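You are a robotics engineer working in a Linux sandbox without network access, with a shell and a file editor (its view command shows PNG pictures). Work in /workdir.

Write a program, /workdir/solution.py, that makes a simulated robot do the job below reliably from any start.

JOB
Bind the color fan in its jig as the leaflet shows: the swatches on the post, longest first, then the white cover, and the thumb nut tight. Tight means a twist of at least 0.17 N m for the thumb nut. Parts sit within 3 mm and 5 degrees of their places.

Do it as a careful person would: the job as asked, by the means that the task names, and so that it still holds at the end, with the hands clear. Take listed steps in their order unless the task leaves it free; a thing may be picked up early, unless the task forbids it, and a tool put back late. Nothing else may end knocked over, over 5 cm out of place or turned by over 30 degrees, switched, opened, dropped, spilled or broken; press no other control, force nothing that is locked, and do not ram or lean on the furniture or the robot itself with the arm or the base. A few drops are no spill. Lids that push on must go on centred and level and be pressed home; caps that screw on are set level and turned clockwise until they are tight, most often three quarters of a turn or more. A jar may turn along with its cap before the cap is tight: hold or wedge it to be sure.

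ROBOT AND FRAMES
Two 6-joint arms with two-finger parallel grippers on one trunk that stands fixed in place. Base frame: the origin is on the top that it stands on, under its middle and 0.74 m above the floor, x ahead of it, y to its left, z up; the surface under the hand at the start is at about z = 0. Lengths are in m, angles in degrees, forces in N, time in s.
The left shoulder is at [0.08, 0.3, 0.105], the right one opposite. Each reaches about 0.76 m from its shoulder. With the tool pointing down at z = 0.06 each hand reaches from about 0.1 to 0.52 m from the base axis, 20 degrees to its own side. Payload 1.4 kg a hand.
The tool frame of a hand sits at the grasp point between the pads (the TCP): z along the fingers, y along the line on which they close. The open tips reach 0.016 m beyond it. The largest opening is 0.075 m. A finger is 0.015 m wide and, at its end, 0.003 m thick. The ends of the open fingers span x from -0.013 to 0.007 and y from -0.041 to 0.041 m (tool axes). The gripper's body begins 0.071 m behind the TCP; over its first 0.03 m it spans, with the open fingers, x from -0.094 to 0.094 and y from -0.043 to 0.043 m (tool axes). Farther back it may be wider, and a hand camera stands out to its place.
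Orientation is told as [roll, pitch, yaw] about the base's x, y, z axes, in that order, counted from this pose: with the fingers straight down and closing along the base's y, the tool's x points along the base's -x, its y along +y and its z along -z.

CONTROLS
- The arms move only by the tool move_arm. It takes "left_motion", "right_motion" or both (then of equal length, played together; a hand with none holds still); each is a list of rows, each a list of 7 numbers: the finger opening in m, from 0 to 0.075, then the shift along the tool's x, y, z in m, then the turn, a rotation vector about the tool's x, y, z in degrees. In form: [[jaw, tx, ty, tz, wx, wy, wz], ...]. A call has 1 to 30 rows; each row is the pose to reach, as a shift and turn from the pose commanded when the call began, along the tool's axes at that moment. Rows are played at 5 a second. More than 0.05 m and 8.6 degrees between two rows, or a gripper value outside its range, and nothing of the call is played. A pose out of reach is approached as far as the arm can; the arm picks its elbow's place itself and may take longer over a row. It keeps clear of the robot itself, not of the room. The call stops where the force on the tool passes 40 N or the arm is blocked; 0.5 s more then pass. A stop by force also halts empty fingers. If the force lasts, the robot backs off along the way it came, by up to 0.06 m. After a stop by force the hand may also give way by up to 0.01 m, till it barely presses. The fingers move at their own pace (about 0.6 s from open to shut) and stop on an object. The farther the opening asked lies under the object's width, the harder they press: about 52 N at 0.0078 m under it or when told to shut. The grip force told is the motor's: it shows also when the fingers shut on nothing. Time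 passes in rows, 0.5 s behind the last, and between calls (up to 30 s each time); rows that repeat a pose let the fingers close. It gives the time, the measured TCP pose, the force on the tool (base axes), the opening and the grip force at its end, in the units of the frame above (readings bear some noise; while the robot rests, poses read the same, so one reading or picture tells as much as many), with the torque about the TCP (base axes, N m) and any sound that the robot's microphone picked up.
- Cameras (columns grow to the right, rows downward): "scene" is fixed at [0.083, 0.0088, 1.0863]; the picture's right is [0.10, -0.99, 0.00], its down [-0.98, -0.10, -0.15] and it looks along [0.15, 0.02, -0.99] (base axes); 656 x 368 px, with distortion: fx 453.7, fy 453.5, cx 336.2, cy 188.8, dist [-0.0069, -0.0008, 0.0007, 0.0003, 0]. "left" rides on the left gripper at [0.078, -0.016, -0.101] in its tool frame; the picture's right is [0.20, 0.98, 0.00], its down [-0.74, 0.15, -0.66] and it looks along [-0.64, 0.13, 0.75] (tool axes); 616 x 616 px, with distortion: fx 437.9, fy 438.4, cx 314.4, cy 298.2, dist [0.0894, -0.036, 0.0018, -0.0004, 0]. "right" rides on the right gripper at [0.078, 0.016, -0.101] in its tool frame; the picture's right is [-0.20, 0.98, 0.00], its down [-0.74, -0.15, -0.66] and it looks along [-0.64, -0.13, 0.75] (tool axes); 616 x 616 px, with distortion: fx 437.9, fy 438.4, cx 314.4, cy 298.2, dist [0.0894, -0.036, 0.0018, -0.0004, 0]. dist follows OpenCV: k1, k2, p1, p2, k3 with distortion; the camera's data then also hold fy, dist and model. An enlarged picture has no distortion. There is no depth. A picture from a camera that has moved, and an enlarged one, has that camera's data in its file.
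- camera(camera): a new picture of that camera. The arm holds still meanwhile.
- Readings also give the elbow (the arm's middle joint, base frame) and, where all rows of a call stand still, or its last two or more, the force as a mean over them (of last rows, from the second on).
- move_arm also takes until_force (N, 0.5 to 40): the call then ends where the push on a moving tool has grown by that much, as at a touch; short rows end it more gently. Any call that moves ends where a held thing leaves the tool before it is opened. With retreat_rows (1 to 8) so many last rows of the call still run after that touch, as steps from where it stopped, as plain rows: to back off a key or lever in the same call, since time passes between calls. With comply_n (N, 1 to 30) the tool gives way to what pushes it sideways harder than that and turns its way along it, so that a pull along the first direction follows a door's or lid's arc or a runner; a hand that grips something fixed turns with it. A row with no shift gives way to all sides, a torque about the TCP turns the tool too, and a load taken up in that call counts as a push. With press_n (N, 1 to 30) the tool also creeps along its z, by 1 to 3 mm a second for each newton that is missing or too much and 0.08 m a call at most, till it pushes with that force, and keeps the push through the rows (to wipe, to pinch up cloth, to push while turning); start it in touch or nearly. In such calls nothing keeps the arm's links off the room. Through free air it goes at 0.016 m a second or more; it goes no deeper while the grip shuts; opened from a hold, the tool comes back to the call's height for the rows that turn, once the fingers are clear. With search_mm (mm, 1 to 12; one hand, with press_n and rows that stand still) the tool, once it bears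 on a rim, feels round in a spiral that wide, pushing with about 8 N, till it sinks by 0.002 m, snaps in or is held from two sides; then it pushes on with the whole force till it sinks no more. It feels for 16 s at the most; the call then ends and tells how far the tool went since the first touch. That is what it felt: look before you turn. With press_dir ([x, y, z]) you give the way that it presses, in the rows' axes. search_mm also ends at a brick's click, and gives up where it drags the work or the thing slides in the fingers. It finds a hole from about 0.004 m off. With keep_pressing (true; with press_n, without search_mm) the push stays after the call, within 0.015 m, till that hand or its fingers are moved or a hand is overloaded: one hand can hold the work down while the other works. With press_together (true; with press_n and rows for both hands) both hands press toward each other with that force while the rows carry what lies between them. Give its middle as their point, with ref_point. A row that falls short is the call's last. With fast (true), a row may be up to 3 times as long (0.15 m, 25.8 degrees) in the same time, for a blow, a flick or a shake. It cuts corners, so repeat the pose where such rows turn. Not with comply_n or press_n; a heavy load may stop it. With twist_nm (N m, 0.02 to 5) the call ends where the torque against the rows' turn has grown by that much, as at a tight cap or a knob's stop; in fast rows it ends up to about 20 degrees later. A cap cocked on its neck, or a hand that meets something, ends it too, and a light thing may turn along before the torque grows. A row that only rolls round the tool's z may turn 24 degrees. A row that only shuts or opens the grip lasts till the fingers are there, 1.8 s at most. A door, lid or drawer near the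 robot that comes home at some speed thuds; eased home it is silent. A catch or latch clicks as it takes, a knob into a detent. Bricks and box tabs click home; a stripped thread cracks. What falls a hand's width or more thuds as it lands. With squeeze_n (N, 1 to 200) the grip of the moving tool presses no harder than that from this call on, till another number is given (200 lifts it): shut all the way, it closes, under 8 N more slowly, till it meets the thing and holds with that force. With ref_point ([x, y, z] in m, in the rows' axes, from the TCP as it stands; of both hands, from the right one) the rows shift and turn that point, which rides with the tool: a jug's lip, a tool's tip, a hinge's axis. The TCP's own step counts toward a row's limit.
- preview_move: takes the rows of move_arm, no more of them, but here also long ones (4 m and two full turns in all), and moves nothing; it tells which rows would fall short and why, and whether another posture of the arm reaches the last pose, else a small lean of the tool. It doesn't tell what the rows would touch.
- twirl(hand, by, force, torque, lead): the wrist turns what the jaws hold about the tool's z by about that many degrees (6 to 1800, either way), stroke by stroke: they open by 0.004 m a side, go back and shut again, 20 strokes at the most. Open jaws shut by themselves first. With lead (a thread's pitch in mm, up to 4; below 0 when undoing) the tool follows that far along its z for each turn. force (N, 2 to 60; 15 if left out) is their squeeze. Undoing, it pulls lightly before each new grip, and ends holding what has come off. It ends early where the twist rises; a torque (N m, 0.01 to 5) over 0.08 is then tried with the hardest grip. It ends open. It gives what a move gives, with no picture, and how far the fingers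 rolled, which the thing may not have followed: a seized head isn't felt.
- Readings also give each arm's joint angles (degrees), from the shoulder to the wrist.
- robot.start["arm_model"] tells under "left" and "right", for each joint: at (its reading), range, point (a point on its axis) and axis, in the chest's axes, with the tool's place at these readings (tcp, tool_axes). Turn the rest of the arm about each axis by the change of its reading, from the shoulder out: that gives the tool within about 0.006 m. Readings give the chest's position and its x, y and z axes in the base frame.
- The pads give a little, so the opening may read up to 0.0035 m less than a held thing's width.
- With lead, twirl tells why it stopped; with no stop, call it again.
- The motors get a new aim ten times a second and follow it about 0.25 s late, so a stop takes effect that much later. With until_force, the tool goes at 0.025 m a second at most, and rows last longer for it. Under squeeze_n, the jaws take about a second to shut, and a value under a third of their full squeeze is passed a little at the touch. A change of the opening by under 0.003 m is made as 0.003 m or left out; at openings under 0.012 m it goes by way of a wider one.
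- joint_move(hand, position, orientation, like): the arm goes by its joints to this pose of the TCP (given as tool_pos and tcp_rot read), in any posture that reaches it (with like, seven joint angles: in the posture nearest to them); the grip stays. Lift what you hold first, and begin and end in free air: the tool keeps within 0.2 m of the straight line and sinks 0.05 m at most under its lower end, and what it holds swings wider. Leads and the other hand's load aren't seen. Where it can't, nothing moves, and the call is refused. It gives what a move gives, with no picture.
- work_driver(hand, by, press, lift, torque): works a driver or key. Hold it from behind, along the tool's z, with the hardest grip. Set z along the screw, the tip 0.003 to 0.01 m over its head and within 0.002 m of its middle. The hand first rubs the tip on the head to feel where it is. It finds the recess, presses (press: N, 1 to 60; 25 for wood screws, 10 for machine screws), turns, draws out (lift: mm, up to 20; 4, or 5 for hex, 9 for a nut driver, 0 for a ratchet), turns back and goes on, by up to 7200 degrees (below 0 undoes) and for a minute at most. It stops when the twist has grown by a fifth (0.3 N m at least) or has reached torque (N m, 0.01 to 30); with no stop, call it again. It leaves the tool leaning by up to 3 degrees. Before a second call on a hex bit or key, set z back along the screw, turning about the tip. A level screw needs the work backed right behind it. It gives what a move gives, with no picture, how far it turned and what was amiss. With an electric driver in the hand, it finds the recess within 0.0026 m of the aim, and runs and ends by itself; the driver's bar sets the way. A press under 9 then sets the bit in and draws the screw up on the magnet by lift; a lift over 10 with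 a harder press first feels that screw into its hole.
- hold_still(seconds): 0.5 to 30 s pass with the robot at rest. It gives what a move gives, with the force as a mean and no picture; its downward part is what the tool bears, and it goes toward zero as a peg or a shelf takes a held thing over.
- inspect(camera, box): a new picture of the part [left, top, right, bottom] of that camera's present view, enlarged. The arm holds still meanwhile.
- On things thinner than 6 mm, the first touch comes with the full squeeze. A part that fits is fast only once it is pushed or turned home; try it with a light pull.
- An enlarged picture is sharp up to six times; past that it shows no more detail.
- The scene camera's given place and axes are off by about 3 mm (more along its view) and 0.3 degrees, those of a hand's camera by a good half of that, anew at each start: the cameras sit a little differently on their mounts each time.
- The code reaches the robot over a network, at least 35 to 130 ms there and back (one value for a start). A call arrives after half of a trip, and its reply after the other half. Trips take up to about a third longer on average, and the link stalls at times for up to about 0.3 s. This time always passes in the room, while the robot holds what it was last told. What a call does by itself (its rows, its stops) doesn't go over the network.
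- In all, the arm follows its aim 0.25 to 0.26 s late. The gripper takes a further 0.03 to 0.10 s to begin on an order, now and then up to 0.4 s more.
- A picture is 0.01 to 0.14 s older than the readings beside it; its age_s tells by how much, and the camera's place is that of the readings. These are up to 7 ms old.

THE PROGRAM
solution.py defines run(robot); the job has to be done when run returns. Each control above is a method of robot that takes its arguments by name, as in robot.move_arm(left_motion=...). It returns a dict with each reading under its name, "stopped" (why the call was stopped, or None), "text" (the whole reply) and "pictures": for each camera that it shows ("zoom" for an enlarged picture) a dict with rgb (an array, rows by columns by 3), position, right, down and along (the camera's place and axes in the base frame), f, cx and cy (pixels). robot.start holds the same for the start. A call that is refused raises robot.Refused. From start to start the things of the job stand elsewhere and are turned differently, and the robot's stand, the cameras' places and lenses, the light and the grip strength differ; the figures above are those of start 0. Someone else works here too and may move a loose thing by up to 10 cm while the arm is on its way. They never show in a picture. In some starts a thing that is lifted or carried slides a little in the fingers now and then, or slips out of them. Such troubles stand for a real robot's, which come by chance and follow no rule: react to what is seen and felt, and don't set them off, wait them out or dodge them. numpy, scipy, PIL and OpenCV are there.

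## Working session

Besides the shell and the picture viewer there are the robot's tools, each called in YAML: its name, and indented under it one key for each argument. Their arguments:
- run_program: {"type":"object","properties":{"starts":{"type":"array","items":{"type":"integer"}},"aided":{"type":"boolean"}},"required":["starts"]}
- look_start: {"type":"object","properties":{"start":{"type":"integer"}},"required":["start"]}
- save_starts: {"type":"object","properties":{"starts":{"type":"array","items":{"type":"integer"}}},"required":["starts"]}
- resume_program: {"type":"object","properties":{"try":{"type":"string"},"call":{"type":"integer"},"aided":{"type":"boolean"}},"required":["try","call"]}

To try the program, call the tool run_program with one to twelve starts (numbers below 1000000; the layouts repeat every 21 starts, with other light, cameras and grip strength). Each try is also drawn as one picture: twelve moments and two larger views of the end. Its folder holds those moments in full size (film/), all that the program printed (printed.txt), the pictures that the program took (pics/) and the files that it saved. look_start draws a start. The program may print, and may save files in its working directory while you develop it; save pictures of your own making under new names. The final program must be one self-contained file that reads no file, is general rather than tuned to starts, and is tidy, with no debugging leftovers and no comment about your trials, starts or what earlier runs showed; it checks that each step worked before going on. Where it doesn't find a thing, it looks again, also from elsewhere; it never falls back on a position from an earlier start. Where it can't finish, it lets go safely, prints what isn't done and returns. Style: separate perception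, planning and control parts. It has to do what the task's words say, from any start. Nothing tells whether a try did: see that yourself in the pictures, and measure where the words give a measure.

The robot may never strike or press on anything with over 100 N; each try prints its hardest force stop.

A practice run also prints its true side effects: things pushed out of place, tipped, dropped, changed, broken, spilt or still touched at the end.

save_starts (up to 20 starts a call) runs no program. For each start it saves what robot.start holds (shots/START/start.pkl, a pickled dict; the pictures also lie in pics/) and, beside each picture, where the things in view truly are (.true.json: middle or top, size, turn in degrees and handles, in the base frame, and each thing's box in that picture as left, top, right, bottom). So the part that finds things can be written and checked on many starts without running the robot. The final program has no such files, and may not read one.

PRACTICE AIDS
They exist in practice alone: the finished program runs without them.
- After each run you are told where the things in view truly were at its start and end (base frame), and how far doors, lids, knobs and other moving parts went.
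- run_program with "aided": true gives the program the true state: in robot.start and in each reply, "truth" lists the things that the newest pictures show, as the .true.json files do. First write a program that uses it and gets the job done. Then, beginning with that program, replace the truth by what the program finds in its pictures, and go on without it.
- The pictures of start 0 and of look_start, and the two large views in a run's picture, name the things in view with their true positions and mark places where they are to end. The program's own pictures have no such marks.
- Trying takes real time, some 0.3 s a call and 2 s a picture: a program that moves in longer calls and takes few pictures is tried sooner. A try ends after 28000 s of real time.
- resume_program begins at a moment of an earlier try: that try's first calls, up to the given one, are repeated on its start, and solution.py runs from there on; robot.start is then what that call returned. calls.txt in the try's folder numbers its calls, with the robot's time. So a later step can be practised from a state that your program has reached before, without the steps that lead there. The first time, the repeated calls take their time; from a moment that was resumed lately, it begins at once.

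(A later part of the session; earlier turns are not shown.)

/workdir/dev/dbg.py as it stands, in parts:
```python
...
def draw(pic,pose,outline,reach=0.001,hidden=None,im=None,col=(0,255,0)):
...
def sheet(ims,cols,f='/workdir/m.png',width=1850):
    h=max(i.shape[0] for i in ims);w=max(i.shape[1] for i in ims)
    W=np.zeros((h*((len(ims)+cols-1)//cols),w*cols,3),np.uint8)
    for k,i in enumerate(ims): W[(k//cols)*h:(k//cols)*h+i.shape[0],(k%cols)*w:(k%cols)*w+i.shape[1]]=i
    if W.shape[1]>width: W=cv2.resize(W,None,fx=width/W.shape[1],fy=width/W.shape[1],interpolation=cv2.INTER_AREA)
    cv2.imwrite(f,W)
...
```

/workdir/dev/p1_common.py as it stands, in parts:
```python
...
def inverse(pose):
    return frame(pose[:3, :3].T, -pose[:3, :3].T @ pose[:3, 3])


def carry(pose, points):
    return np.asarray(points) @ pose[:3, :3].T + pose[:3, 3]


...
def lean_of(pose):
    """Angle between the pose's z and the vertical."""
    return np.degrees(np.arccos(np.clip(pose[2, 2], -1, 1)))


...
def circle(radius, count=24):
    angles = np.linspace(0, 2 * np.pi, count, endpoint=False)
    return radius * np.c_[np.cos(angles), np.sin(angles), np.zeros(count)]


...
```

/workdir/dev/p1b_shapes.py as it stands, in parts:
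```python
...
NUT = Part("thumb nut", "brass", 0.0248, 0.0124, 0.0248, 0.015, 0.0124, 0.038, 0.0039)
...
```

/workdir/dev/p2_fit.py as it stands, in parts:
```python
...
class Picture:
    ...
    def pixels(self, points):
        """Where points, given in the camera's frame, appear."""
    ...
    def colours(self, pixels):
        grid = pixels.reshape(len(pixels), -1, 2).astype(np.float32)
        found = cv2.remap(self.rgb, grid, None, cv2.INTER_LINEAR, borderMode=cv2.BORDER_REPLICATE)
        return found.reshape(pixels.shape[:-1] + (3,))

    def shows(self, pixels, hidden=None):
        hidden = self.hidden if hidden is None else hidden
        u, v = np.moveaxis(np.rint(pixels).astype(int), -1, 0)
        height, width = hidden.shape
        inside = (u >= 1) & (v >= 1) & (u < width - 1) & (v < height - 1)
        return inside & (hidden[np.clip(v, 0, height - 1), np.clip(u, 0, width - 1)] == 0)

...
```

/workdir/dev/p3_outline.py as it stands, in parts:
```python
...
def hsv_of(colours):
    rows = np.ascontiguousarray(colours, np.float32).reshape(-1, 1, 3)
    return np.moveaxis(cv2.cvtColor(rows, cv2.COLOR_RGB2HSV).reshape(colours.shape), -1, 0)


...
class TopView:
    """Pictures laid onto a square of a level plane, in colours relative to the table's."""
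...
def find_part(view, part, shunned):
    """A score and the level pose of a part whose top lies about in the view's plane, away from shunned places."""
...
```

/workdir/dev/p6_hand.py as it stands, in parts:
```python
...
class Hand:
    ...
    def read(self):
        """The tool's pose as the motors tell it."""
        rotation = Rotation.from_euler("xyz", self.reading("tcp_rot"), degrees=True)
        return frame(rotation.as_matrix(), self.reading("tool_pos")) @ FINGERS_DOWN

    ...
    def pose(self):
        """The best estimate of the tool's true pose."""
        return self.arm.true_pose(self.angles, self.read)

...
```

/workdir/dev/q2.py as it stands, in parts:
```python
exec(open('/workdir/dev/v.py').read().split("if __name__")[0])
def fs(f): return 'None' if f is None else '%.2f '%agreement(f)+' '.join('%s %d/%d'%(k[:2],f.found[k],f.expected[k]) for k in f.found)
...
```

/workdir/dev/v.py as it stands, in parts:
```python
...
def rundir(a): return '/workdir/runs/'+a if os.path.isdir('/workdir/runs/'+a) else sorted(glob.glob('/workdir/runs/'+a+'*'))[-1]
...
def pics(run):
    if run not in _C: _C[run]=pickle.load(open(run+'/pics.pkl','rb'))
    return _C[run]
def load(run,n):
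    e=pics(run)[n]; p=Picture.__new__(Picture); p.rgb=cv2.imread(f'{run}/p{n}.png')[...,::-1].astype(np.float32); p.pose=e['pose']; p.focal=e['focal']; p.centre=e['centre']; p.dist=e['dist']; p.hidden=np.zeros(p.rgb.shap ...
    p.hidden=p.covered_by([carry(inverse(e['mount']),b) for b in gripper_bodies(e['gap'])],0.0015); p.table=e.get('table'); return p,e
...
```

run_program:
  starts: [47,52,140,72,93,108,122,129,79,50,139,84]

```text
start 47: the program ran to its end; ended at 617 s after 440 calls; force stops 0; side effects: none; picture: runs/037_start47/film.png
truly, at the start (base frame, m): red swatch middle [0.549, -0.39, 0.014], turned -75.0 degrees; orange swatch middle [0.21, 0.087, 0.014], turned -17.0 degrees; yellow swatch middle [0.17, -0.043, 0.014], turned -17.0 degrees; green swatch middle [0.615, -0.372, 0.014], turned -75.0 degrees; blue swatch middle [0.19, 0.022, 0.014], turned -17.0 degrees; fan front cover middle [0.484, -0.407, 0.014], turned -75.0 degrees; thumb nut middle [0.709, -0.21, 0.008], turned 130.0 degrees; fan leaflet middle [0.558, 0.007, 0.133], turned -41.0 degrees; drying rest middle [0.19, 0.022, 0.006], turned -17.0 degrees; drying rest middle [0.549, -0.39, 0.006], turned -75.0 degrees; fan back cover middle [0.402, -0.164, 0.028], turned -45.0 degrees
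truly, at the end (base frame, m): red swatch middle [0.396, -0.159, 0.016], turned -45.0 degrees; orange swatch middle [0.391, -0.154, 0.02], turned -45.0 degrees; yellow swatch middle [0.386, -0.149, 0.024], turned -45.0 degrees; green swatch middle [0.381, -0.144, 0.028], turned -45.0 degrees; blue swatch middle [0.376, -0.139, 0.032], turned -45.0 degrees; fan front cover middle [0.372, -0.134, 0.036], turned -45.0 degrees; thumb nut middle [0.349, -0.111, 0.045], turned 23.0 degrees
 SEATED True thumb nut [ -0.46   0.41  -1.03 |  0.22 -0.44  0.08] p138 0.95 br 18/18 ho 22/24 si 60/63 t=608
The fan is bound and its nut is tight.
real time 3487

start 52: the program ran to its end; ended at 571 s after 381 calls; force stops 0; side effects: none; picture: runs/037_start52/film.png
truly, at the start (base frame, m): red swatch middle [0.395, -0.403, 0.014], turned -116.0 degrees; orange swatch middle [0.407, 0.09, 0.014], turned -115.0 degrees; yellow swatch middle [0.284, 0.149, 0.014], turned -115.0 degrees; green swatch middle [0.457, -0.433, 0.014], turned -116.0 degrees; blue swatch middle [0.345, 0.12, 0.014], turned -115.0 degrees; fan front cover middle [0.334, -0.374, 0.014], turned -116.0 degrees; thumb nut middle [0.157, 0.034, 0.008], turned 174.0 degrees; drying rest middle [0.395, -0.403, 0.006], turned -116.0 degrees; fan back cover middle [0.318, -0.15, 0.028], turned -90.0 degrees; drying rest middle [0.345, 0.12, 0.006], turned -115.0 degrees; fan leaflet middle [0.604, -0.069, 0.133], turned -83.0 degrees
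truly, at the end (base frame, m): red swatch middle [0.318, -0.143, 0.016], turned -90.0 degrees; orange swatch middle [0.318, -0.136, 0.02], turned -90.0 degrees; yellow swatch middle [0.318, -0.129, 0.024], turned -90.0 degrees; green swatch middle [0.318, -0.122, 0.028], turned -90.0 degrees; blue swatch middle [0.318, -0.115, 0.032], turned -90.0 degrees; fan front cover middle [0.318, -0.108, 0.036], turned -89.0 degrees; thumb nut middle [0.318, -0.075, 0.045], turned -151.0 degrees; drying rest middle [0.395, -0.403, 0.006], turned -116.0 degrees; fan back cover middle [0.318, -0.15, 0.028], turned -90.0 degrees
 SEATED True thumb nut [ -0.33  -0.03  -0.70 |  0.20 -0.17  0.10] p117 0.90 br 18/18 ho 17/24 si 60/63 t=561
The fan is bound and its nut is tight.
real time 3236

start 140: the program ran to its end; ended at 604 s after 416 calls; force stops 0; side effects: none; picture: runs/037_start140/film.png
truly, at the start (base frame, m): red swatch middle [0.349, -0.381, 0.014], turned -108.0 degrees; orange swatch middle [0.414, 0.091, 0.014], turned -120.0 degrees; yellow swatch middle [0.297, 0.159, 0.014], turned -120.0 degrees; green swatch middle [0.413, -0.402, 0.014], turned -108.0 degrees; blue swatch middle [0.355, 0.125, 0.014], turned -120.0 degrees; fan front cover middle [0.284, -0.36, 0.014], turned -108.0 degrees; thumb nut middle [0.165, -0.204, 0.008], turned -27.0 degrees; drying rest middle [0.349, -0.381, 0.006], turned -108.0 degrees; drying rest middle [0.355, 0.125, 0.006], turned -120.0 degrees; fan back cover middle [0.318, -0.1, 0.028], turned -90.0 degrees; fan leaflet middle [0.608, -0.126, 0.133], turned -93.0 degrees
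truly, at the end (base frame, m): red swatch middle [0.318, -0.093, 0.016], turned -90.0 degrees; orange swatch middle [0.318, -0.087, 0.02], turned -90.0 degrees; yellow swatch middle [0.318, -0.08, 0.024], turned -90.0 degrees; green swatch middle [0.318, -0.072, 0.028], turned -90.0 degrees; blue swatch middle [0.318, -0.065, 0.032], turned -90.0 degrees; fan front cover middle [0.318, -0.059, 0.036], turned -89.0 degrees; thumb nut middle [0.318, -0.025, 0.045], turned -10.0 degrees; drying rest middle [0.349, -0.381, 0.006], turned -108.0 degrees
 SEATED True thumb nut [  0.22  -0.45  -0.62 |  0.11 -0.44 -0.07] p132 0.87 br 18/18 ho 15/24 si 58/63 t=594
The fan is bound and its nut is tight.
real time 3596

start 72: the program ran to its end; ended at 665 s after 437 calls; force stops 0; side effects: none; picture: runs/037_start72/film.png
truly, at the start (base frame, m): red swatch middle [0.521, -0.362, 0.014], turned -60.0 degrees; orange swatch middle [0.236, 0.081, 0.014], turned -50.0 degrees; yellow swatch middle [0.131, -0.005, 0.014], turned -50.0 degrees; green swatch middle [0.58, -0.328, 0.014], turned -60.0 degrees; blue swatch middle [0.184, 0.038, 0.014], turned -50.0 degrees; fan front cover middle [0.462, -0.396, 0.014], turned -60.0 degrees; thumb nut middle [0.333, -0.008, 0.008], turned 31.0 degrees; fan back cover middle [0.402, -0.164, 0.028], turned -45.0 degrees; drying rest middle [0.521, -0.362, 0.006], turned -60.0 degrees; fan leaflet middle [0.587, 0.049, 0.133], turned -39.0 degrees; drying rest middle [0.184, 0.038, 0.006], turned -50.0 degrees
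truly, at the end (base frame, m): red swatch middle [0.397, -0.159, 0.016], turned -45.0 degrees; orange swatch middle [0.392, -0.154, 0.02], turned -45.0 degrees; yellow swatch middle [0.387, -0.149, 0.024], turned -45.0 degrees; green swatch middle [0.382, -0.144, 0.028], turned -45.0 degrees; blue swatch middle [0.377, -0.139, 0.032], turned -45.0 degrees; fan front cover middle [0.372, -0.134, 0.036], turned -45.0 degrees; thumb nut middle [0.349, -0.111, 0.045], turned 96.0 degrees
 SEATED True thumb nut [ -0.03   0.57  -1.00 |  0.13 -0.17 -0.06] p138 0.95 br 19/19 ho 22/24 si 60/63 t=656
The fan is bound and its nut is tight.
real time 3595

start 93: the program ran to its end; ended at 768 s after 469 calls; force stops 0; side effects: none; picture: runs/037_start93/film.png
truly, at the start (base frame, m): red swatch middle [0.521, -0.362, 0.014], turned -60.0 degrees; orange swatch middle [0.236, 0.081, 0.014], turned -50.0 degrees; yellow swatch middle [0.131, -0.005, 0.014], turned -50.0 degrees; green swatch middle [0.58, -0.328, 0.014], turned -60.0 degrees; blue swatch middle [0.184, 0.038, 0.014], turned -50.0 degrees; fan front cover middle [0.462, -0.396, 0.014], turned -60.0 degrees; thumb nut middle [0.333, -0.008, 0.008], turned 31.0 degrees; fan back cover middle [0.402, -0.164, 0.028], turned -45.0 degrees; drying rest middle [0.521, -0.362, 0.006], turned -60.0 degrees; fan leaflet middle [0.587, 0.049, 0.133], turned -39.0 degrees; drying rest middle [0.184, 0.038, 0.006], turned -50.0 degrees
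truly, at the end (base frame, m): red swatch middle [0.396, -0.159, 0.016], turned -45.0 degrees; orange swatch middle [0.392, -0.154, 0.02], turned -45.0 degrees; yellow swatch middle [0.387, -0.149, 0.024], turned -45.0 degrees; green swatch middle [0.382, -0.144, 0.028], turned -45.0 degrees; blue swatch middle [0.377, -0.139, 0.032], turned -45.0 degrees; fan front cover middle [0.372, -0.134, 0.036], turned -45.0 degrees; thumb nut middle [0.349, -0.111, 0.045], turned 97.0 degrees
 SEATED True thumb nut [ -0.28   0.31  -0.66 |  0.14 -0.38 -0.21] p150 0.94 br 18/18 ho 22/24 si 59/63 t=759
The fan is bound and its nut is tight.
real time 3821

start 108: the program ran to its end; ended at 671 s after 448 calls; force stops 0; side effects: none; picture: runs/037_start108/film.png
truly, at the start (base frame, m): red swatch middle [0.368, -0.379, 0.014], turned -115.0 degrees; orange swatch middle [0.288, 0.171, 0.014], turned -82.0 degrees; yellow swatch middle [0.153, 0.152, 0.014], turned -82.0 degrees; green swatch middle [0.43, -0.408, 0.014], turned -115.0 degrees; blue swatch middle [0.221, 0.162, 0.014], turned -82.0 degrees; fan front cover middle [0.307, -0.35, 0.014], turned -115.0 degrees; thumb nut middle [0.117, -0.472, 0.008], turned -3.0 degrees; drying rest middle [0.368, -0.379, 0.006], turned -115.0 degrees; drying rest middle [0.221, 0.162, 0.006], turned -82.0 degrees; fan back cover middle [0.268, -0.1, 0.028], turned -90.0 degrees; fan leaflet middle [0.548, 0.012, 0.133], turned -77.0 degrees
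truly, at the end (base frame, m): red swatch middle [0.268, -0.093, 0.016], turned -90.0 degrees; orange swatch middle [0.268, -0.086, 0.02], turned -90.0 degrees; yellow swatch middle [0.268, -0.079, 0.024], turned -90.0 degrees; green swatch middle [0.268, -0.072, 0.028], turned -90.0 degrees; blue swatch middle [0.268, -0.065, 0.032], turned -90.0 degrees; fan front cover middle [0.268, -0.058, 0.036], turned -90.0 degrees; thumb nut middle [0.268, -0.025, 0.045], turned -153.0 degrees; drying rest middle [0.368, -0.379, 0.006], turned -115.0 degrees; drying rest middle [0.221, 0.162, 0.006], turned -82.0 degrees
 SEATED True thumb nut [ -0.49   0.41  -0.88 |  0.21 -0.51 -0.27] p147 0.95 br 18/18 ho 21/24 si 61/63 t=662
The fan is bound and its nut is tight.
real time 3406

start 122: the program ran to its end; ended at 614 s after 403 calls; force stops 0; side effects: none; picture: runs/037_start122/film.png
truly, at the start (base frame, m): red swatch middle [0.323, -0.363, 0.014], turned -84.0 degrees; orange swatch middle [0.465, 0.118, 0.014], turned -123.0 degrees; yellow swatch middle [0.35, 0.191, 0.014], turned -123.0 degrees; green swatch middle [0.39, -0.355, 0.014], turned -84.0 degrees; blue swatch middle [0.407, 0.154, 0.014], turned -123.0 degrees; fan front cover middle [0.255, -0.37, 0.014], turned -84.0 degrees; thumb nut middle [0.393, -0.246, 0.008], turned -73.0 degrees; drying rest middle [0.323, -0.363, 0.006], turned -84.0 degrees; drying rest middle [0.407, 0.154, 0.006], turned -123.0 degrees; fan leaflet middle [0.571, -0.214, 0.133], turned -82.0 degrees; fan back cover middle [0.318, -0.1, 0.028], turned -90.0 degrees
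truly, at the end (base frame, m): red swatch middle [0.318, -0.093, 0.016], turned -90.0 degrees; orange swatch middle [0.318, -0.086, 0.02], turned -90.0 degrees; yellow swatch middle [0.318, -0.079, 0.024], turned -90.0 degrees; green swatch middle [0.318, -0.072, 0.028], turned -90.0 degrees; blue swatch middle [0.318, -0.065, 0.032], turned -90.0 degrees; fan front cover middle [0.318, -0.058, 0.036], turned -90.0 degrees; thumb nut middle [0.318, -0.025, 0.045], turned -24.0 degrees; drying rest middle [0.323, -0.363, 0.006], turned -84.0 degrees
 SEATED True thumb nut [ -0.41  -0.07  -0.85 |  0.23 -0.34  0.00] p124 0.83 br 17/17 ho 12/24 si 57/63 t=604
The fan is bound and its nut is tight.
real time 3407

start 129: the program ran to its end; ended at 1764 s after 1009 calls; force stops 0; side effects: none; picture: runs/037_start129/film.png
truly, at the start (base frame, m): red swatch middle [0.368, -0.379, 0.014], turned -115.0 degrees; orange swatch middle [0.288, 0.171, 0.014], turned -82.0 degrees; yellow swatch middle [0.153, 0.152, 0.014], turned -82.0 degrees; green swatch middle [0.43, -0.408, 0.014], turned -115.0 degrees; blue swatch middle [0.221, 0.162, 0.014], turned -82.0 degrees; fan front cover middle [0.307, -0.35, 0.014], turned -115.0 degrees; thumb nut middle [0.117, -0.472, 0.008], turned -3.0 degrees; drying rest middle [0.368, -0.379, 0.006], turned -115.0 degrees; drying rest middle [0.221, 0.162, 0.006], turned -82.0 degrees; fan back cover middle [0.268, -0.1, 0.028], turned -90.0 degrees; fan leaflet middle [0.548, 0.012, 0.133], turned -77.0 degrees
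truly, at the end (base frame, m): red swatch middle [0.268, -0.094, 0.016], turned -90.0 degrees; orange swatch middle [0.268, -0.086, 0.02], turned -90.0 degrees; yellow swatch middle [0.268, -0.079, 0.024], turned -90.0 degrees; green swatch middle [0.268, -0.073, 0.028], turned -90.0 degrees; blue swatch middle [0.268, -0.066, 0.032], turned -90.0 degrees; fan front cover middle [0.269, -0.058, 0.037], turned -90.0 degrees; thumb nut middle [0.117, -0.472, 0.008], turned -3.0 degrees; drying rest middle [0.368, -0.379, 0.006], turned -115.0 degrees; drying rest middle [0.221, 0.162, 0.006], turned -82.0 degrees
Trouble: the thumb nut is not found.
Not done: thumb nut.
real time 6630

start 79: the program ran to its end; ended at 764 s after 459 calls; force stops 0; side effects: none; picture: runs/037_start79/film.png
truly, at the start (base frame, m): red swatch middle [0.251, -0.411, 0.014], turned -102.0 degrees; orange swatch middle [0.452, 0.134, 0.014], turned -85.0 degrees; yellow swatch middle [0.317, 0.121, 0.014], turned -85.0 degrees; green swatch middle [0.317, -0.425, 0.014], turned -102.0 degrees; blue swatch middle [0.385, 0.128, 0.014], turned -85.0 degrees; fan front cover middle [0.184, -0.396, 0.014], turned -102.0 degrees; thumb nut middle [0.175, -0.147, 0.008], turned -32.0 degrees; drying rest middle [0.251, -0.411, 0.006], turned -102.0 degrees; drying rest middle [0.385, 0.128, 0.006], turned -85.0 degrees; fan back cover middle [0.268, -0.15, 0.028], turned -90.0 degrees; fan leaflet middle [0.496, -0.189, 0.133], turned -94.0 degrees
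truly, at the end (base frame, m): red swatch middle [0.268, -0.143, 0.016], turned -90.0 degrees; orange swatch middle [0.268, -0.136, 0.02], turned -90.0 degrees; yellow swatch middle [0.268, -0.129, 0.024], turned -90.0 degrees; green swatch middle [0.268, -0.122, 0.028], turned -90.0 degrees; blue swatch middle [0.268, -0.115, 0.032], turned -90.0 degrees; fan front cover middle [0.268, -0.108, 0.036], turned -89.0 degrees; thumb nut middle [0.268, -0.075, 0.045], turned 25.0 degrees; drying rest middle [0.251, -0.411, 0.006], turned -102.0 degrees; fan back cover middle [0.268, -0.15, 0.028], turned -90.0 degrees
 SEATED True thumb nut [  0.04   0.05  -0.79 |  0.35 -0.42  0.21] p146 0.92 br 19/19 ho 21/24 si 57/63 t=754
The fan is bound and its nut is tight.
real time 4123

start 50: the program ran to its end; ended at 612 s after 415 calls; force stops 0; side effects: none; picture: runs/037_start50/film.png
truly, at the start (base frame, m): red swatch middle [0.224, -0.377, 0.014], turned -109.0 degrees; orange swatch middle [0.402, 0.151, 0.014], turned -70.0 degrees; yellow swatch middle [0.274, 0.105, 0.014], turned -70.0 degrees; green swatch middle [0.289, -0.399, 0.014], turned -109.0 degrees; blue swatch middle [0.338, 0.128, 0.014], turned -70.0 degrees; fan front cover middle [0.16, -0.355, 0.014], turned -109.0 degrees; thumb nut middle [0.392, -0.018, 0.008], turned -120.0 degrees; drying rest middle [0.224, -0.377, 0.006], turned -109.0 degrees; drying rest middle [0.338, 0.128, 0.006], turned -70.0 degrees; fan back cover middle [0.318, -0.15, 0.028], turned -90.0 degrees
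truly, at the end (base frame, m): red swatch middle [0.318, -0.143, 0.016], turned -90.0 degrees; orange swatch middle [0.318, -0.136, 0.02], turned -90.0 degrees; yellow swatch middle [0.318, -0.129, 0.024], turned -90.0 degrees; green swatch middle [0.318, -0.122, 0.028], turned -90.0 degrees; blue swatch middle [0.318, -0.115, 0.032], turned -90.0 degrees; fan front cover middle [0.318, -0.108, 0.036], turned -90.0 degrees; thumb nut middle [0.318, -0.075, 0.045], turned -74.0 degrees; drying rest middle [0.224, -0.377, 0.006], turned -109.0 degrees; fan back cover middle [0.318, -0.15, 0.028], turned -90.0 degrees
 SEATED True thumb nut [ -0.19  -0.22  -1.42 |  0.20 -0.22  0.02] p118 0.91 br 18/18 ho 21/24 si 57/63 t=603
The fan is bound and its nut is tight.
real time 3349

start 139: the program ran to its end; ended at 661 s after 432 calls; force stops 0; side effects: none; picture: runs/037_start139/film.png
truly, at the start (base frame, m): red swatch middle [0.337, -0.355, 0.014], turned -103.0 degrees; orange swatch middle [0.344, 0.159, 0.014], turned -99.0 degrees; yellow swatch middle [0.209, 0.179, 0.014], turned -99.0 degrees; green swatch middle [0.404, -0.37, 0.014], turned -103.0 degrees; blue swatch middle [0.277, 0.169, 0.014], turned -99.0 degrees; fan front cover middle [0.271, -0.34, 0.014], turned -103.0 degrees; thumb nut middle [0.423, -0.241, 0.008], turned -114.0 degrees; drying rest middle [0.337, -0.355, 0.006], turned -103.0 degrees; drying rest middle [0.277, 0.169, 0.006], turned -99.0 degrees; fan back cover middle [0.318, -0.1, 0.028], turned -90.0 degrees; fan leaflet middle [0.602, -0.148, 0.133], turned -77.0 degrees
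truly, at the end (base frame, m): red swatch middle [0.318, -0.093, 0.016], turned -90.0 degrees; orange swatch middle [0.318, -0.086, 0.02], turned -90.0 degrees; yellow swatch middle [0.318, -0.079, 0.024], turned -90.0 degrees; green swatch middle [0.318, -0.072, 0.028], turned -90.0 degrees; blue swatch middle [0.318, -0.065, 0.032], turned -90.0 degrees; fan front cover middle [0.318, -0.058, 0.036], turned -89.0 degrees; thumb nut middle [0.318, -0.025, 0.045], turned -33.0 degrees; drying rest middle [0.337, -0.355, 0.006], turned -103.0 degrees; drying rest middle [0.277, 0.169, 0.006], turned -99.0 degrees; fan back cover middle [0.318, -0.1, 0.028], turned -90.0 degrees
 SEATED True thumb nut [  0.11  -0.12  -0.66 | -0.15 -0.35  0.18] p136 0.88 br 18/18 ho 16/24 si 58/63 t=651
The fan is bound and its nut is tight.
real time 3461

start 84: the program ran to its end; ended at 631 s after 427 calls; force stops 0; side effects: none; picture: runs/037_start84/film.png
truly, at the start (base frame, m): red swatch middle [0.441, -0.379, 0.014], turned -95.0 degrees; orange swatch middle [0.342, 0.127, 0.014], turned -81.0 degrees; yellow swatch middle [0.207, 0.106, 0.014], turned -81.0 degrees; green swatch middle [0.509, -0.385, 0.014], turned -95.0 degrees; blue swatch middle [0.274, 0.116, 0.014], turned -81.0 degrees; fan front cover middle [0.374, -0.373, 0.014], turned -95.0 degrees; thumb nut middle [0.456, -0.057, 0.008], turned 171.0 degrees; drying rest middle [0.441, -0.379, 0.006], turned -95.0 degrees; fan back cover middle [0.318, -0.1, 0.028], turned -90.0 degrees; drying rest middle [0.274, 0.116, 0.006], turned -81.0 degrees; fan leaflet middle [0.602, -0.032, 0.133], turned -93.0 degrees
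truly, at the end (base frame, m): red swatch middle [0.318, -0.093, 0.016], turned -90.0 degrees; orange swatch middle [0.318, -0.086, 0.02], turned -90.0 degrees; yellow swatch middle [0.318, -0.079, 0.024], turned -90.0 degrees; green swatch middle [0.318, -0.072, 0.028], turned -90.0 degrees; blue swatch middle [0.318, -0.065, 0.032], turned -90.0 degrees; fan front cover middle [0.318, -0.058, 0.036], turned -90.0 degrees; thumb nut middle [0.318, -0.025, 0.045], turned -10.0 degrees; drying rest middle [0.442, -0.379, 0.006], turned -95.0 degrees; drying rest middle [0.274, 0.116, 0.006], turned -81.0 degrees
 SEATED True thumb nut [  0.11  -0.21  -0.75 | -0.10 -0.61 -0.20] p139 0.94 br 18/18 ho 21/24 si 60/63 t=620
The fan is bound and its nut is tight.
real time 3695
```

```bash
cd /workdir; for s in 47 52 140 72 93 108 122 79 50 139 84; do echo "== $s"; grep -h "leaflet (\|leaflet F\|Trouble\|false lead\|searched\|STRAIN\|calibrated" runs/037_start$s/log.txt | grep -v "^overview" | cut -c1-110 | sed 's/free .*//' ; done; echo; grep -h "Trouble\|false lead\|searched\|PLAN" runs/037_start129/log.txt | cut -c1-150 | head -30
```

```text
== 47
#16 leaflet (493 -72 0.0 y49.4 l0.0)
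 calibrated right p0 0.98 en 81/81 pi 31/32 po 120/126 si 102/102 [ -6.54  17.74   0.92 |  3.71 -0.92  0.54]
Trouble: there is no clear way for the right arm.
Trouble: the hand does not get to the thumb nut.
 #435 STRAIN 0.33 
== 52
#12 leaflet False
#18 leaflet (505 -75 0.0 y6.7 l0.0)
Trouble: the jig lies the other way round.
 calibrated right p1 0.96 en 77/77 pi 27/32 po 57/63 si 76/76 [ 15.73  23.03   1.82 |  1.50  0.09 -0.93]
#71 searched True jig (301 -55 0.0 y-88.0 l0.0) green(469 -367 12.0 y-114.0 l0.0) white(470 -194 12.0 y90.0 l0
 calibrated left p15 0.99 en 111/111 pi 14/16 po 25/25 si 146/146 [  7.01  22.13  -3.95 | -2.17  2.37 -4.89]
 false lead white cover [624. 208.  14.]
Trouble: the white cover is not where it was seen.
#197 searched True jig (301 -55 0.0 y-88.0 l0.0) brass(154 55 0.0 y30.0 l0.0) white(348 -340 12.0 y-116.0 l0.0
Trouble: the thumb nut has to be taken in another way.
Trouble: there is no clear way for the right arm.
 #376 STRAIN 0.35 
== 140
#12 leaflet (513 -94 0.0 y-1.1 l0.0)
Trouble: the jig lies the other way round.
 calibrated right p1 0.96 en 77/77 pi 27/32 po 66/73 si 89/89 [ -4.95   5.81   1.27 |  0.81  1.63  2.97]
 calibrated left p14 0.84 en 126/154 pi 5/32 po 22/26 si 152/152 [ 25.42  -2.03   3.44 | -0.32 -3.62  3.50]
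Trouble: the blue swatch has to be taken in another way.
Trouble: the thumb nut has to be taken in another way.
 #411 STRAIN 0.34 
== 72
#8 leaflet (521 -23 0.0 y50.3 l0.0)
#36 searched True jig (335 -105 0.0 y-45.0 l0.0) blue(175 77 12.0 y-49.0 l0.0) brass(335 -40 0.0 y60.0 l0.0) y
 calibrated right p11 0.93 en 133/154 pi 32/32 po 120/126 si 103/103 [ 19.56  12.15  -1.32 |  0.99 -2.42  1.42
Trouble: the orange swatch has to be taken in another way.
 calibrated left p38 0.99 en 82/84 pi 26/27 po 10/10 si 140/140 [ 10.04  15.06  -1.45 | -0.44  2.01  4.04]
Trouble: the yellow swatch has to be taken in another way.
Trouble: the yellow swatch has to be taken in another way.
Trouble: the green swatch has to be taken in another way.
 #432 STRAIN 0.33 
== 93
#8 leaflet (526 -15 0.0 y50.9 l0.0)
#36 searched True jig (341 -97 0.0 y-45.0 l0.0) blue(172 76 12.0 y-49.0 l0.0) brass(336 -38 0.0 y60.0 l0.0) or
 calibrated right p11 0.93 en 127/154 pi 32/32 po 120/126 si 135/135 [ 20.31   3.10  -1.31 |  1.23 -2.61  1.57
Trouble: the orange swatch has to be taken in another way.
 calibrated left p36 0.99 en 85/87 pi 29/30 po 10/10 si 142/142 [ 11.36   4.84  -1.87 | -0.47  2.16  3.94]
Trouble: the yellow swatch has to be taken in another way.
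Trouble: the yellow swatch has to be taken in another way.
Trouble: the green swatch has to be taken in another way.
Trouble: there is no clear way for the right arm.
Trouble: there is no clear way for the right arm.
Trouble: there is no clear way for the right arm.
Trouble: there is no clear way for the right arm.
Trouble: there is no clear way for the right arm.
Trouble: there is no clear way for the right arm.
 false lead white cover [ 76. 105.  14.]
Trouble: the white cover is not where it was seen.
#269 searched True jig (341 -97 0.0 y-45.0 l0.0) brass(322 -17 0.0 y30.0 l0.0) white(436 -353 12.0 y-60.0 l0.0
 #464 STRAIN 0.35 
== 108
#12 leaflet (461 -11 0.0 y12.4 l0.0)
#44 searched True jig (264 -20 0.0 y-89.0 l0.0) yellow(158 186 12.0 y-84.0 l0.0) green(431 -364 12.0 y-118.0 l
 calibrated right p12 0.96 en 77/77 pi 25/28 po 56/62 si 73/73 [ 18.32   8.01  -0.77 | -2.06 -1.38 -3.84]
 calibrated left p24 1.00 en 141/141 pi 29/29 po 27/28 si 151/151 [  3.12   4.10  -0.43 | -1.20 -0.34  1.36]
Trouble: the yellow swatch has to be taken in another way.
Trouble: the yellow swatch has to be taken in another way.
#292 searched True jig (264 -20 0.0 y-89.0 l0.0) brass(112 -458 0.0 y30.0 l0.0)
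 #443 STRAIN 0.34 
== 122
#16 leaflet (481 -229 0.0 y8.6 l0.0)
 calibrated right p0 0.95 en 77/77 pi 26/32 po 67/74 si 78/78 [ -8.04  -4.76  -0.67 | -2.20  1.25 -0.33]
 calibrated left p11 1.00 en 84/84 pi 31/31 po 27/27 si 140/140 [ -7.85   3.01   0.61 |  1.01  0.86  0.64]
 false lead white cover [322. 102.  14.]
Trouble: the white cover is not where it was seen.
#217 searched True jig (322 -32 0.0 y-90.0 l0.0) brass(386 -257 0.0 y90.0 l0.0) white(254 -347 12.0 y-84.0 l0.
 #398 STRAIN 0.34 
== 79
#12 leaflet (399 -180 0.0 y-5.1 l0.0)
#44 searched True jig (264 -70 0.0 y-90.0 l0.0) green(338 -385 12.0 y-98.0 l0.0) brass(189 -145 0.0 y120.0 l0.
 calibrated right p12 0.96 en 77/77 pi 26/32 po 67/73 si 90/90 [  0.12   9.61   2.35 | -0.07  0.63  2.57]
 calibrated left p24 1.00 en 140/140 pi 27/27 po 26/26 si 151/151 [ 17.65   9.85   0.95 |  1.18 -1.68 -1.83]
Trouble: the orange swatch has to be taken in another way.
Trouble: stopped in row 5 (left hand): the held thing left the tool; the commanded pose is now the measured on
 false lead white cover [379.  50.  14.]
Trouble: the white cover is not where it was seen.
#270 searched True jig (264 -70 0.0 y-90.0 l0.0) brass(172 -153 0.0 y0.0 l0.0) white(184 -363 12.0 y-102.0 l0.
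 #454 STRAIN 0.42 
== 50
#12 leaflet (513 -222 0.0 y-6.8 l0.0)
 calibrated right p0 0.94 en 77/77 pi 23/32 po 70/77 si 95/95 [-11.98  11.94   1.62 |  2.10  0.73  3.07]
 calibrated left p11 1.00 en 113/113 pi 26/27 po 26/26 si 139/139 [ 11.67   4.67   1.27 |  0.09 -2.07 -3.24]
Trouble: the white cover has to be taken in another way.
Trouble: the white cover has to be taken in another way.
Trouble: the white cover has to be taken in another way.
 #410 STRAIN 0.32 
== 139
#12 leaflet (503 -172 0.0 y12.9 l0.0)
#42 searched True jig (315 -25 0.0 y-90.0 l0.0) orange(370 208 12.0 y81.0 l0.0) yellow(212 230 12.0 y-96.0 l0.
 calibrated right p11 0.97 en 77/77 pi 28/32 po 78/84 si 104/104 [-27.73   9.67   3.77 |  4.39  4.07  0.15]
Trouble: the red swatch has to be taken in another way.
 calibrated left p19 0.98 en 87/87 pi 32/32 po 118/126 si 142/142 [  0.57  -0.27  -0.03 | -2.00 -0.97  2.27]
Trouble: the orange swatch has to be taken in another way.
Trouble: the yellow swatch has to be taken in another way.
Trouble: the green swatch has to be taken in another way.
Trouble: the blue swatch has to be taken in another way.
 #427 STRAIN 0.34 
== 84
#12 leaflet (504 -16 0.0 y-2.2 l0.0)
 calibrated right p0 0.96 en 77/77 pi 30/32 po 58/65 si 78/78 [ 16.48   2.00   0.30 | -2.21  0.65  0.41]
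Trouble: stopped in row 4 (right hand): the held thing left the tool; the commanded pose is now the measured o
#70 searched True jig (316 -10 0.0 y-90.0 l0.0) yellow(198 130 12.0 y-82.0 l0.0) green(514 -324 12.0 y-95.0 l0
 calibrated left p21 0.91 en 121/154 pi 32/32 po 20/20 si 142/142 [ 32.38  -3.64   3.20 | -0.33 -4.13  0.67]
Trouble: the yellow swatch has to be taken in another way.
 #422 STRAIN 0.34 

#44 searched True jig (268 -16 0.0 y-89.0 l0.0) yellow(161 184 12.0 y-84.0 l0.0) green(428 -363 12.0 y-118.0 l0.0) blue(225 177 12.0 y-84.0 l0.0) oran
#44 PLAN red swatch right x20 h-180 p-0 r0 d2.5 
#77 PLAN orange swatch left x5 h0 p-0 r0 d2.5 
#116 PLAN yellow swatch right x35 h-180 p30 r0 d2.5 
Trouble: the yellow swatch has to be taken in another way.
#122 PLAN yellow swatch left x45 h0 p-10 r0 d2.5 (170 60 0.0 y-89.0 l0.0)
#145 PLAN yellow swatch left x15 h0 p10 r0 d-0.0 
#172 PLAN green swatch right x40 h-180 p-0 r0 d2.5 
#200 PLAN blue swatch right x40 h-180 p20 r0 d2.5 
#236 PLAN white cover right x35 h-180 p-0 r0 d-0.0 
#311 searched False jig (268 -16 0.0 y-89.0 l0.0) 
Trouble: the thumb nut is not found.
#352 searched False jig (268 -16 0.0 y-89.0 l0.0) 
Trouble: the thumb nut is not found.
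#393 searched False jig (268 -16 0.0 y-89.0 l0.0) 
Trouble: the thumb nut is not found.
#434 searched False jig (268 -16 0.0 y-89.0 l0.0) 
Trouble: the thumb nut is not found.
#475 searched False jig (268 -16 0.0 y-89.0 l0.0) 
Trouble: the thumb nut is not found.
#516 searched False jig (268 -16 0.0 y-89.0 l0.0) 
Trouble: the thumb nut is not found.
#557 searched False jig (268 -16 0.0 y-89.0 l0.0) 
Trouble: the thumb nut is not found.
#598 searched False jig (268 -16 0.0 y-89.0 l0.0) 
Trouble: the thumb nut is not found.
#639 searched False jig (268 -16 0.0 y-89.0 l0.0) 
Trouble: the thumb nut is not found.
#680 searched False jig (268 -16 0.0 y-89.0 l0.0) 
Trouble: the thumb nut is not found.
```

```bash
cd /workdir; cat dev/v.py; grep -n -B6 -A3 "no clear way" runs/037_start93/log.txt | cut -c1-220 | sed -n 1,50p; echo; grep -n -B8 -A12 "no clear way" runs/037_start47/log.txt | cut -c1-200;  echo; grep -n -B5 -A4 "no clear way" runs/037_start52/log.txt | cut -c1-200
```

```text
# usage: v.py run n n n ...  (draws logged fits); suffix r = raw
for f in('p1_common','p1b_shapes','p2_fit','p3_outline','p3b_map','dbg'): exec(open(f'/workdir/dev/{f}.py').read())
import glob
PN={p.name:p for p in PARTS}
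def rundir(a): return '/workdir/runs/'+a if os.path.isdir('/workdir/runs/'+a) else sorted(glob.glob('/workdir/runs/'+a+'*'))[-1]
_C={}
def pics(run):
    if run not in _C: _C[run]=pickle.load(open(run+'/pics.pkl','rb'))
    return _C[run]
def load(run,n):
    e=pics(run)[n]; p=Picture.__new__(Picture); p.rgb=cv2.imread(f'{run}/p{n}.png')[...,::-1].astype(np.float32); p.pose=e['pose']; p.focal=e['focal']; p.centre=e['centre']; p.dist=e['dist']; p.hidden=np.zeros(p.rgb.shape[:2],np.uint8)
    p.hidden=p.covered_by([carry(inverse(e['mount']),b) for b in gripper_bodies(e['gap'])],0.0015); p.table=e.get('table'); return p,e
if __name__=='__main__':
    run=rundir(sys.argv[1]); ims=[]
    for a in sys.argv[2:]:
        n=int(a.strip('r')); p,e=load(run,n); im=p.rgb[...,::-1].astype(np.uint8).copy()
        if 'r' not in a:
            im=draw(p,np.eye(4),lambda e,r:[]); hid=p.hidden
            for name,pose in dict(e['fits']).items():
                rel=inverse(p.pose)@pose
                if name=='jig': im=draw(p,rel,jig_outline,im=im,col=(255,255,0),hidden=hid)
                else:
                    im=draw(p,rel,part_outline(PN[name],p.table_colour),im=im)
                    if e['part']: hid=p.covered_by([carry(rel,body_of(PN[name]))],0.001)
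        cv2.putText(im,'p%d'%n,(5,20),0,0.7,(0,255,255),2); ims.append(im)
    sheet(ims,3 if len(ims)!=4 else 2)
103- #224 post [ -1.58  -3.24  57.95 |  0.19  0.23  0.30] lag [-2.7 -1.4  0.9] held [-34.2   0.   19.9] jig [-0.1 -2.4 -1.8] | p75 0.94 en 39/39 ho 17/24 si 59/59 | p75 1.00 en 8/8 pi 14/14 si 73/73
104- #226 post [ -0.64   0.13  51.98 |  0.63  0.08  0.34] lag [-2.1 -0.1  2.5] held [-34.2   0.   19.9] jig [-0.5 -2.2 -2.2] | p76 0.91 en 39/39 ho 18/24 si 54/59 | p76 1.00 en 7/7 pi 16/16 si 70/70
105- #227 nudged [ -0.10   0.31  41.04 |  0.24  0.17  0.39] lag [-1.6  0.1  3.4]
106- #228 nudged [ -0.38   0.26  34.11 |  0.12 -0.04 -0.09] lag [-1.9  0.4  6.6]
107- SEATED True blue swatch [  0.34  -0.01   0.03 |  0.05 -0.38 -0.34] p77 0.83 en 21/22 ho 17/24 si 88/106 t=361
108-#232 PLAN white cover right x15 h0 p-20 r0 d-0.0 
109:Trouble: there is no clear way for the right arm.
110-#233 PLAN white cover right x35 h0 p-10 r0 d-0.0 
111:Trouble: there is no clear way for the right arm.
112-#233 PLAN white cover right x45 h0 p-10 r0 d-0.0 
113:Trouble: there is no clear way for the right arm.
114-#233 PLAN white cover right x10 h0 p-20 r0 d-0.0 
115:Trouble: there is no clear way for the right arm.
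116-#233 PLAN white cover right x55 h0 p-10 r0 d2.5 (230 -120 0.0 y-45.0 l0.0)
117:Trouble: there is no clear way for the right arm.
118-#233 PLAN white cover right x5 h0 p-20 r0 d-0.0 
119:Trouble: there is no clear way for the right arm.
120-#233 PLAN white cover right x55 h0 p-30 r0 d2.5 (230 -120 0.0 y-45.0 l0.0)
121- locate p78 None
122- false lead white cover [ 76. 105.  14.]

19- #46 dabbed [ -1.27   0.51  35.99 |  0.38 -0.03  0.08] lag [-2.   0.6  7.6]
20- #47 wriggled [ -0.34   0.31  35.90 | -0.10  0.49 -0.03] lag [-1.7  0.5  6.2]
21- #48 dabbed [ -0.09   0.52  35.81 | -0.11  0.19  0.09] lag [-1.4  0.8  7.3]
22- #49 wriggled [  0.19   0.41  35.87 |  0.28 -0.12 -0.03] lag [-1.2  0.8  6.5]
23- #50 dabbed [ -0.09   0.43  35.72 |  0.28 -0.03 -0.04] lag [-1.2  1.1  7.2]
24- #51 wriggled [  1.33   0.18  35.94 |  0.09 -0.01 -0.07] lag [-0.2  0.1  6.5]
25- SEATED True red swatch [ -0.42   0.49   0.02 |  0.03 -0.07 -0.66] p11 0.81 en 15/42 ho 15/24 si 159/166 t=74
26-#55 PLAN orange swatch right x15 h0 p10 r0 d2.5 
27:Trouble: there is no clear way for the right arm.
28-#56 PLAN orange swatch right x50 h-180 p-0 r0 d2.5 
29- locate p12 (153 103 14.9 y-16.6 l1.0) 1.00 en 21/21 ho 24/24 si 126/126
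30- follow (152 102 12.9 y-16.7 l0.4) tips [49.6  1.4 19.8] p13 1.00 en 21/21 ho 24/24 si 126/126
31- follow (153 102 12.8 y-16.7 l0.4) tips [48.8  0.1  5.6] p14 0.99 en 21/21 ho 22/24 si 127/127
32- follow (153 102 12.7 y-16.8 l0.4) tips [49.4  0.5 -2.9] p15 0.98 en 21/21 ho 21/24 si 129/129
33- held [-49.63  -0.12  12.13 depth 3.7 p17 1.00 en 19/19 ho 24/24 si 26/26
34- #72 post [ -0.58  -0.56  74.82 | -0.17  0.43 -0.01] lag [0. 0. 0.] held [-49.6  -0.1  12.1] jig [-1.4  1.4  0.2] | p18 0.98 en 18/18 ho 22/24 si 68/68 | p18 1.00 pi 11/11 si 72/72
35- #74 post [ -0.15   1.37  62.93 |  0.32  0.22 -0.01] lag [ 0.8 -0.1  5.5] held [-49.6  -0.1  12.1] jig [-0.8  0.8 -0. ] | p19 0.98 en 18/18 ho 22/24 si 68/68 | p19 1.00 pi 16/16 si 68/68
36- #76 post [  0.47   1.36  48.96 |  0.27 -0.29  0.10] lag [1.3 0.8 4.5] held [-49.6  -0.1  12.1] jig [-1.4  0.5 -0.4] | p20 0.98 en 18/18 ho 22/24 si 67/67 | p20 1.00 en 1/1 pi 16/16 si 66/66
37- #77 nudged [  0.34   0.14  39.78 | -0.13  0.22 -0.03] lag [1.2 0.4 4. ]
38- #78 nudged [ -1.50   0.02  36.29 |  0.17  0.11  0.08] lag [-0.   1.6  9.2]
39- #79 dabbed [ -0.27   0.07  36.07 |  0.07  0.11 -0.02] lag [0.2 1.4 9. ]

106-#229 PLAN thumb nut right x0 h-30 p-0 r0 d-3.9 
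107- locate p72 (137 49 2.9 y-0.3 l0.7) 0.95 br 14/14 ho 24/24 si 58/63
108-  nut p73 (137 49 3.1 y1.6 l1.0) 1.00 br 13/13 ho 24/24 si 63/63
109-Trouble: the thumb nut has to be taken in another way.
110-#233 PLAN thumb nut right x0 h70 p-0 r0 d-3.9 
111:Trouble: there is no clear way for the right arm.
112-#233 PLAN thumb nut right x0 h-40 p-0 r0 d-3.9 
113- locate p74 (136 49 2.0 y31.1 l0.7) 0.97 br 16/16 ho 24/24 si 60/63
114-  nut p75 (136 50 2.4 y27.0 l1.2) 1.00 br 16/16 ho 24/24 si 63/63
115- follow (137 50 1.7 y29.9 l0.4) tips [ 0.4  0.9 27.5] p76 0.94 br 18/18 ho 21/24 si 60/63
```

```bash
cd /workdir; cat > dev/q12.py <<'E'
exec(open('/workdir/dev/v.py').read().split("if __name__")[0])
run=rundir(sys.argv[1]); a,b=int(sys.argv[2]),int(sys.argv[3]); at=np.array(eval(sys.argv[4])); ims=[]
for n,e in enumerate(pics(run)):
    if a<=e['call']<=b and not e['region']:
        p,e=load(run,n); c=carry(inverse(p.pose),at[None]); u=p.pixels(c)
        eye,ray=p.pose[:3,3],p.pose[:3,2]; centre=eye+ray*eye[2]/max(-ray[2],0.7)
        v=TopView([p],[p.table_colour],(*centre[:2],0.015),0.3,0.0015)
        print(n,e['side'],eye.round(2),centre[:2].round(2),u.round(),p.shows(u),'%.2f'%find_part(v,NUT,())[0])
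        if e['side']==sys.argv[5]:
            im=draw(p,np.eye(4),lambda e,r:[]); cv2.circle(im,tuple(u[0].astype(int).tolist()),25,(0,255,0),2); cv2.putText(im,'p%d'%n,(5,30),0,1,(0,255,255),2); ims.append(im)
sheet(ims,5)
E
python dev/q12.py 037_start129 270 311 "(0.117,-0.472,0.008)" right
```

```text
88 left [0.25 0.28 0.31] [ 0.16 -0.04] [[425. 430.]] [False] 0.00
89 left [0.09 0.26 0.27] [0.36 0.05] [[-184.  262.]] [False] 0.75
90 left [0.21 0.42 0.31] [0.38 0.14] [[ 94. 601.]] [False] 0.00
91 left [0.11 0.29 0.27] [0.45 0.34] [[-9352. -3966.]] [False] 0.73
92 left [0.23 0.19 0.32] [0.3  0.47] [[-20000.  20000.]] [False] 0.00
93 left [0.08 0.5  0.31] [0.4  0.42] [[-651.  758.]] [False] 0.00
94 left [0.1  0.34 0.27] [0.31 0.61] [[20000. 20000.]] [False] 0.00
95 left [0.26 0.35 0.32] [0.11 0.59] [[-20000.  20000.]] [False] 0.00
96 right [ 0.25 -0.26  0.32] [0.16 0.07] [[2126. -820.]] [False] 0.91
97 right [ 0.08 -0.24  0.28] [ 0.36 -0.02] [[-5474. -7243.]] [False] 0.85
98 right [ 0.21 -0.41  0.32] [ 0.38 -0.11] [[ 981. -503.]] [False] 0.94
99 right [ 0.11 -0.28  0.28] [ 0.46 -0.32] [[-321. -395.]] [False] 0.82
100 right [ 0.23 -0.17  0.33] [ 0.32 -0.46] [[120. 391.]] [False] 0.00
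101 right [ 0.08 -0.49  0.32] [ 0.41 -0.4 ] [[527. -35.]] [False] 0.00
102 right [ 0.1  -0.33  0.28] [ 0.32 -0.6 ] [[145. -55.]] [False] 0.00
103 right [ 0.26 -0.33  0.33] [ 0.12 -0.6 ] [[201. 265.]] [ True] 0.00
```

View /workdir/m.png

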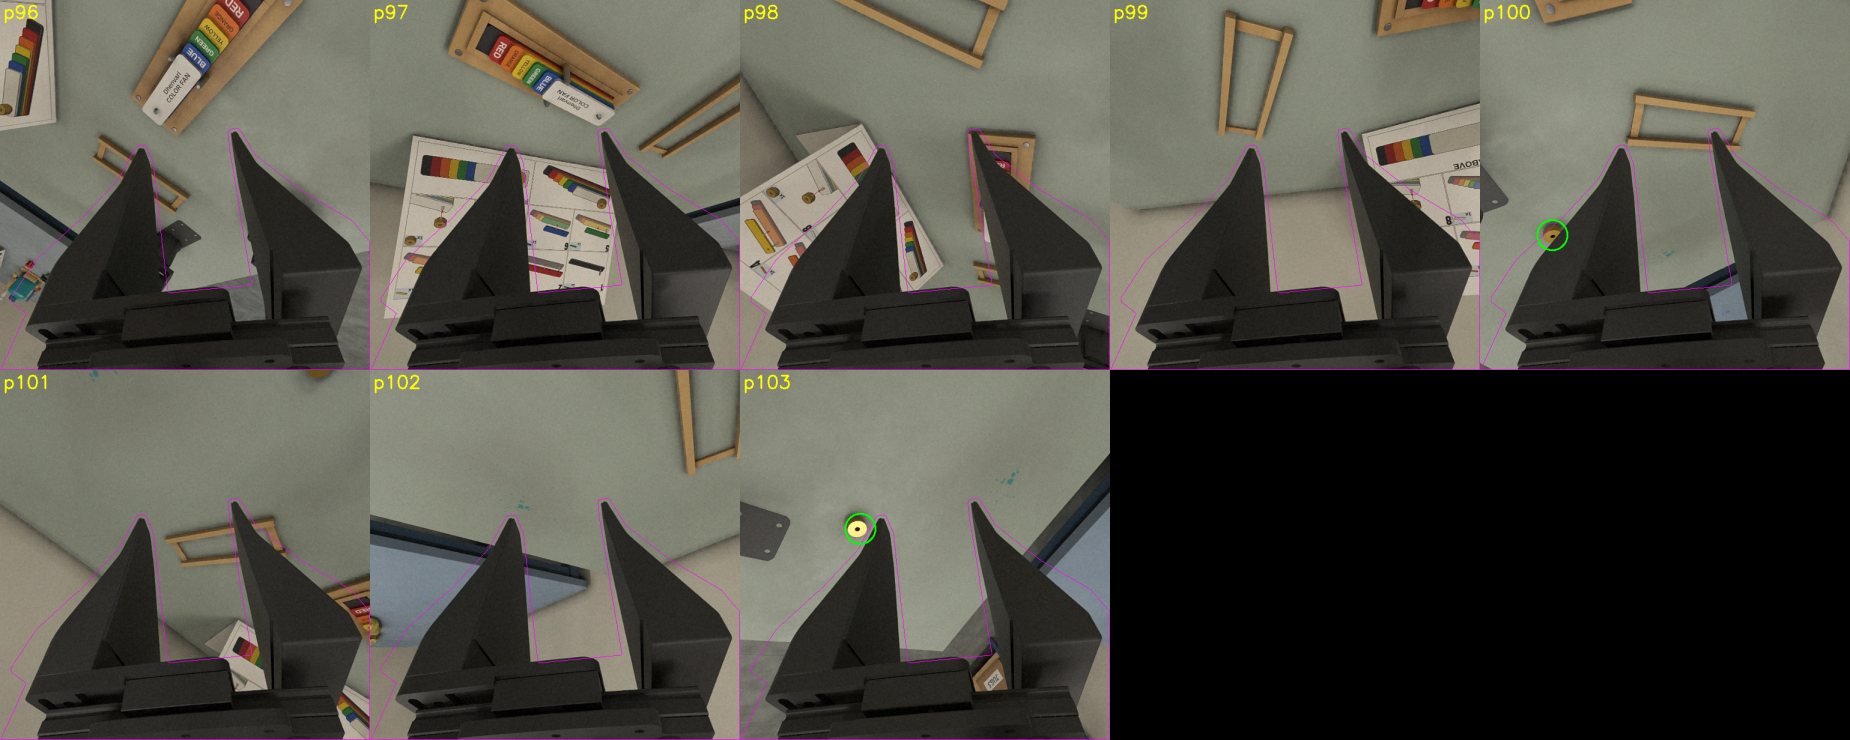

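```bash
cd /workdir; cat > dev/q13.py <<'E'
exec(open('/workdir/dev/v.py').read().split("if __name__")[0])
p,e=load(rundir('037_start129'),103); print(p.table_colour)
for d in((0,9),(9,0),(-9,0),(0,-9),(0,-19),(-17,-8)):
    c=p.rgb[266+d[1],196+d[0]]; print(c,hsv_of((c/p.table_colour)[None]).ravel())
rows=[]
for run in sorted(glob.glob('/workdir/runs/03[017]_start*')):
    if not os.path.exists(run+'/pics.pkl'): continue
    for n,e in enumerate(pics(run)):
        f=dict(e['fits']).get('thumb nut')
        if f is None or e['region'] or e['part'] or n%2: continue
        p,e=load(run,n); rel=inverse(p.pose)@f
        px=p.pixels(carry(rel,circle(0.008,16)+0.015*Z)); ok=p.shows(px)
        if ok.sum()>8 and lean_of(f)<15: rows.append((*hsv_of(np.median(p.colours(px[ok]),0)[None]/p.table_colour).ravel(),run[-8:],n))
rows.sort(key=lambda r:-r[2]); print(len(rows))
for r in rows[:12]: print('%.0f %.2f %.2f'%r[:3],r[3:])
print(np.percentile([r[:3] for r in rows],[1,10,50,90,99],axis=0))
E
python dev/q13.py
```

```text
[137. 139. 124.]
[254. 237. 132.] [48.678   0.4258  1.854 ]
[255. 241. 140.] [49.5531  0.3934  1.8613]
[255. 246. 147.] [51.874   0.3631  1.8613]
[253. 245. 148.] [52.2722  0.3537  1.8467]
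[78. 60. 25.] [37.5343  0.6459  0.5693]
[87. 72. 35.] [40.0922  0.5555  0.635 ]
317
39 0.65 1.29 ('0_start3', 62)
37 0.51 1.18 ('0_start3', 24)
38 0.66 1.07 ('0_start9', 38)
38 0.67 1.05 ('0_start6', 52)
38 0.66 1.05 ('0_start9', 42)
38 0.65 1.03 ('0_start9', 68)
34 0.53 1.03 ('0_start6', 4)
38 0.67 1.01 ('_start52', 72)
33 0.47 1.01 ('0_start6', 38)
38 0.68 1.00 ('0_start6', 54)
36 0.50 0.97 ('0_start6', 74)
33 0.28 0.96 ('_start47', 90)
[[33.3382  0.3342  0.1978]
 [37.116   0.6792  0.2251]
 [38.6296  0.8338  0.2508]
 [40.3443  0.8729  0.8319]
 [42.6339  0.8978  1.0516]]
```

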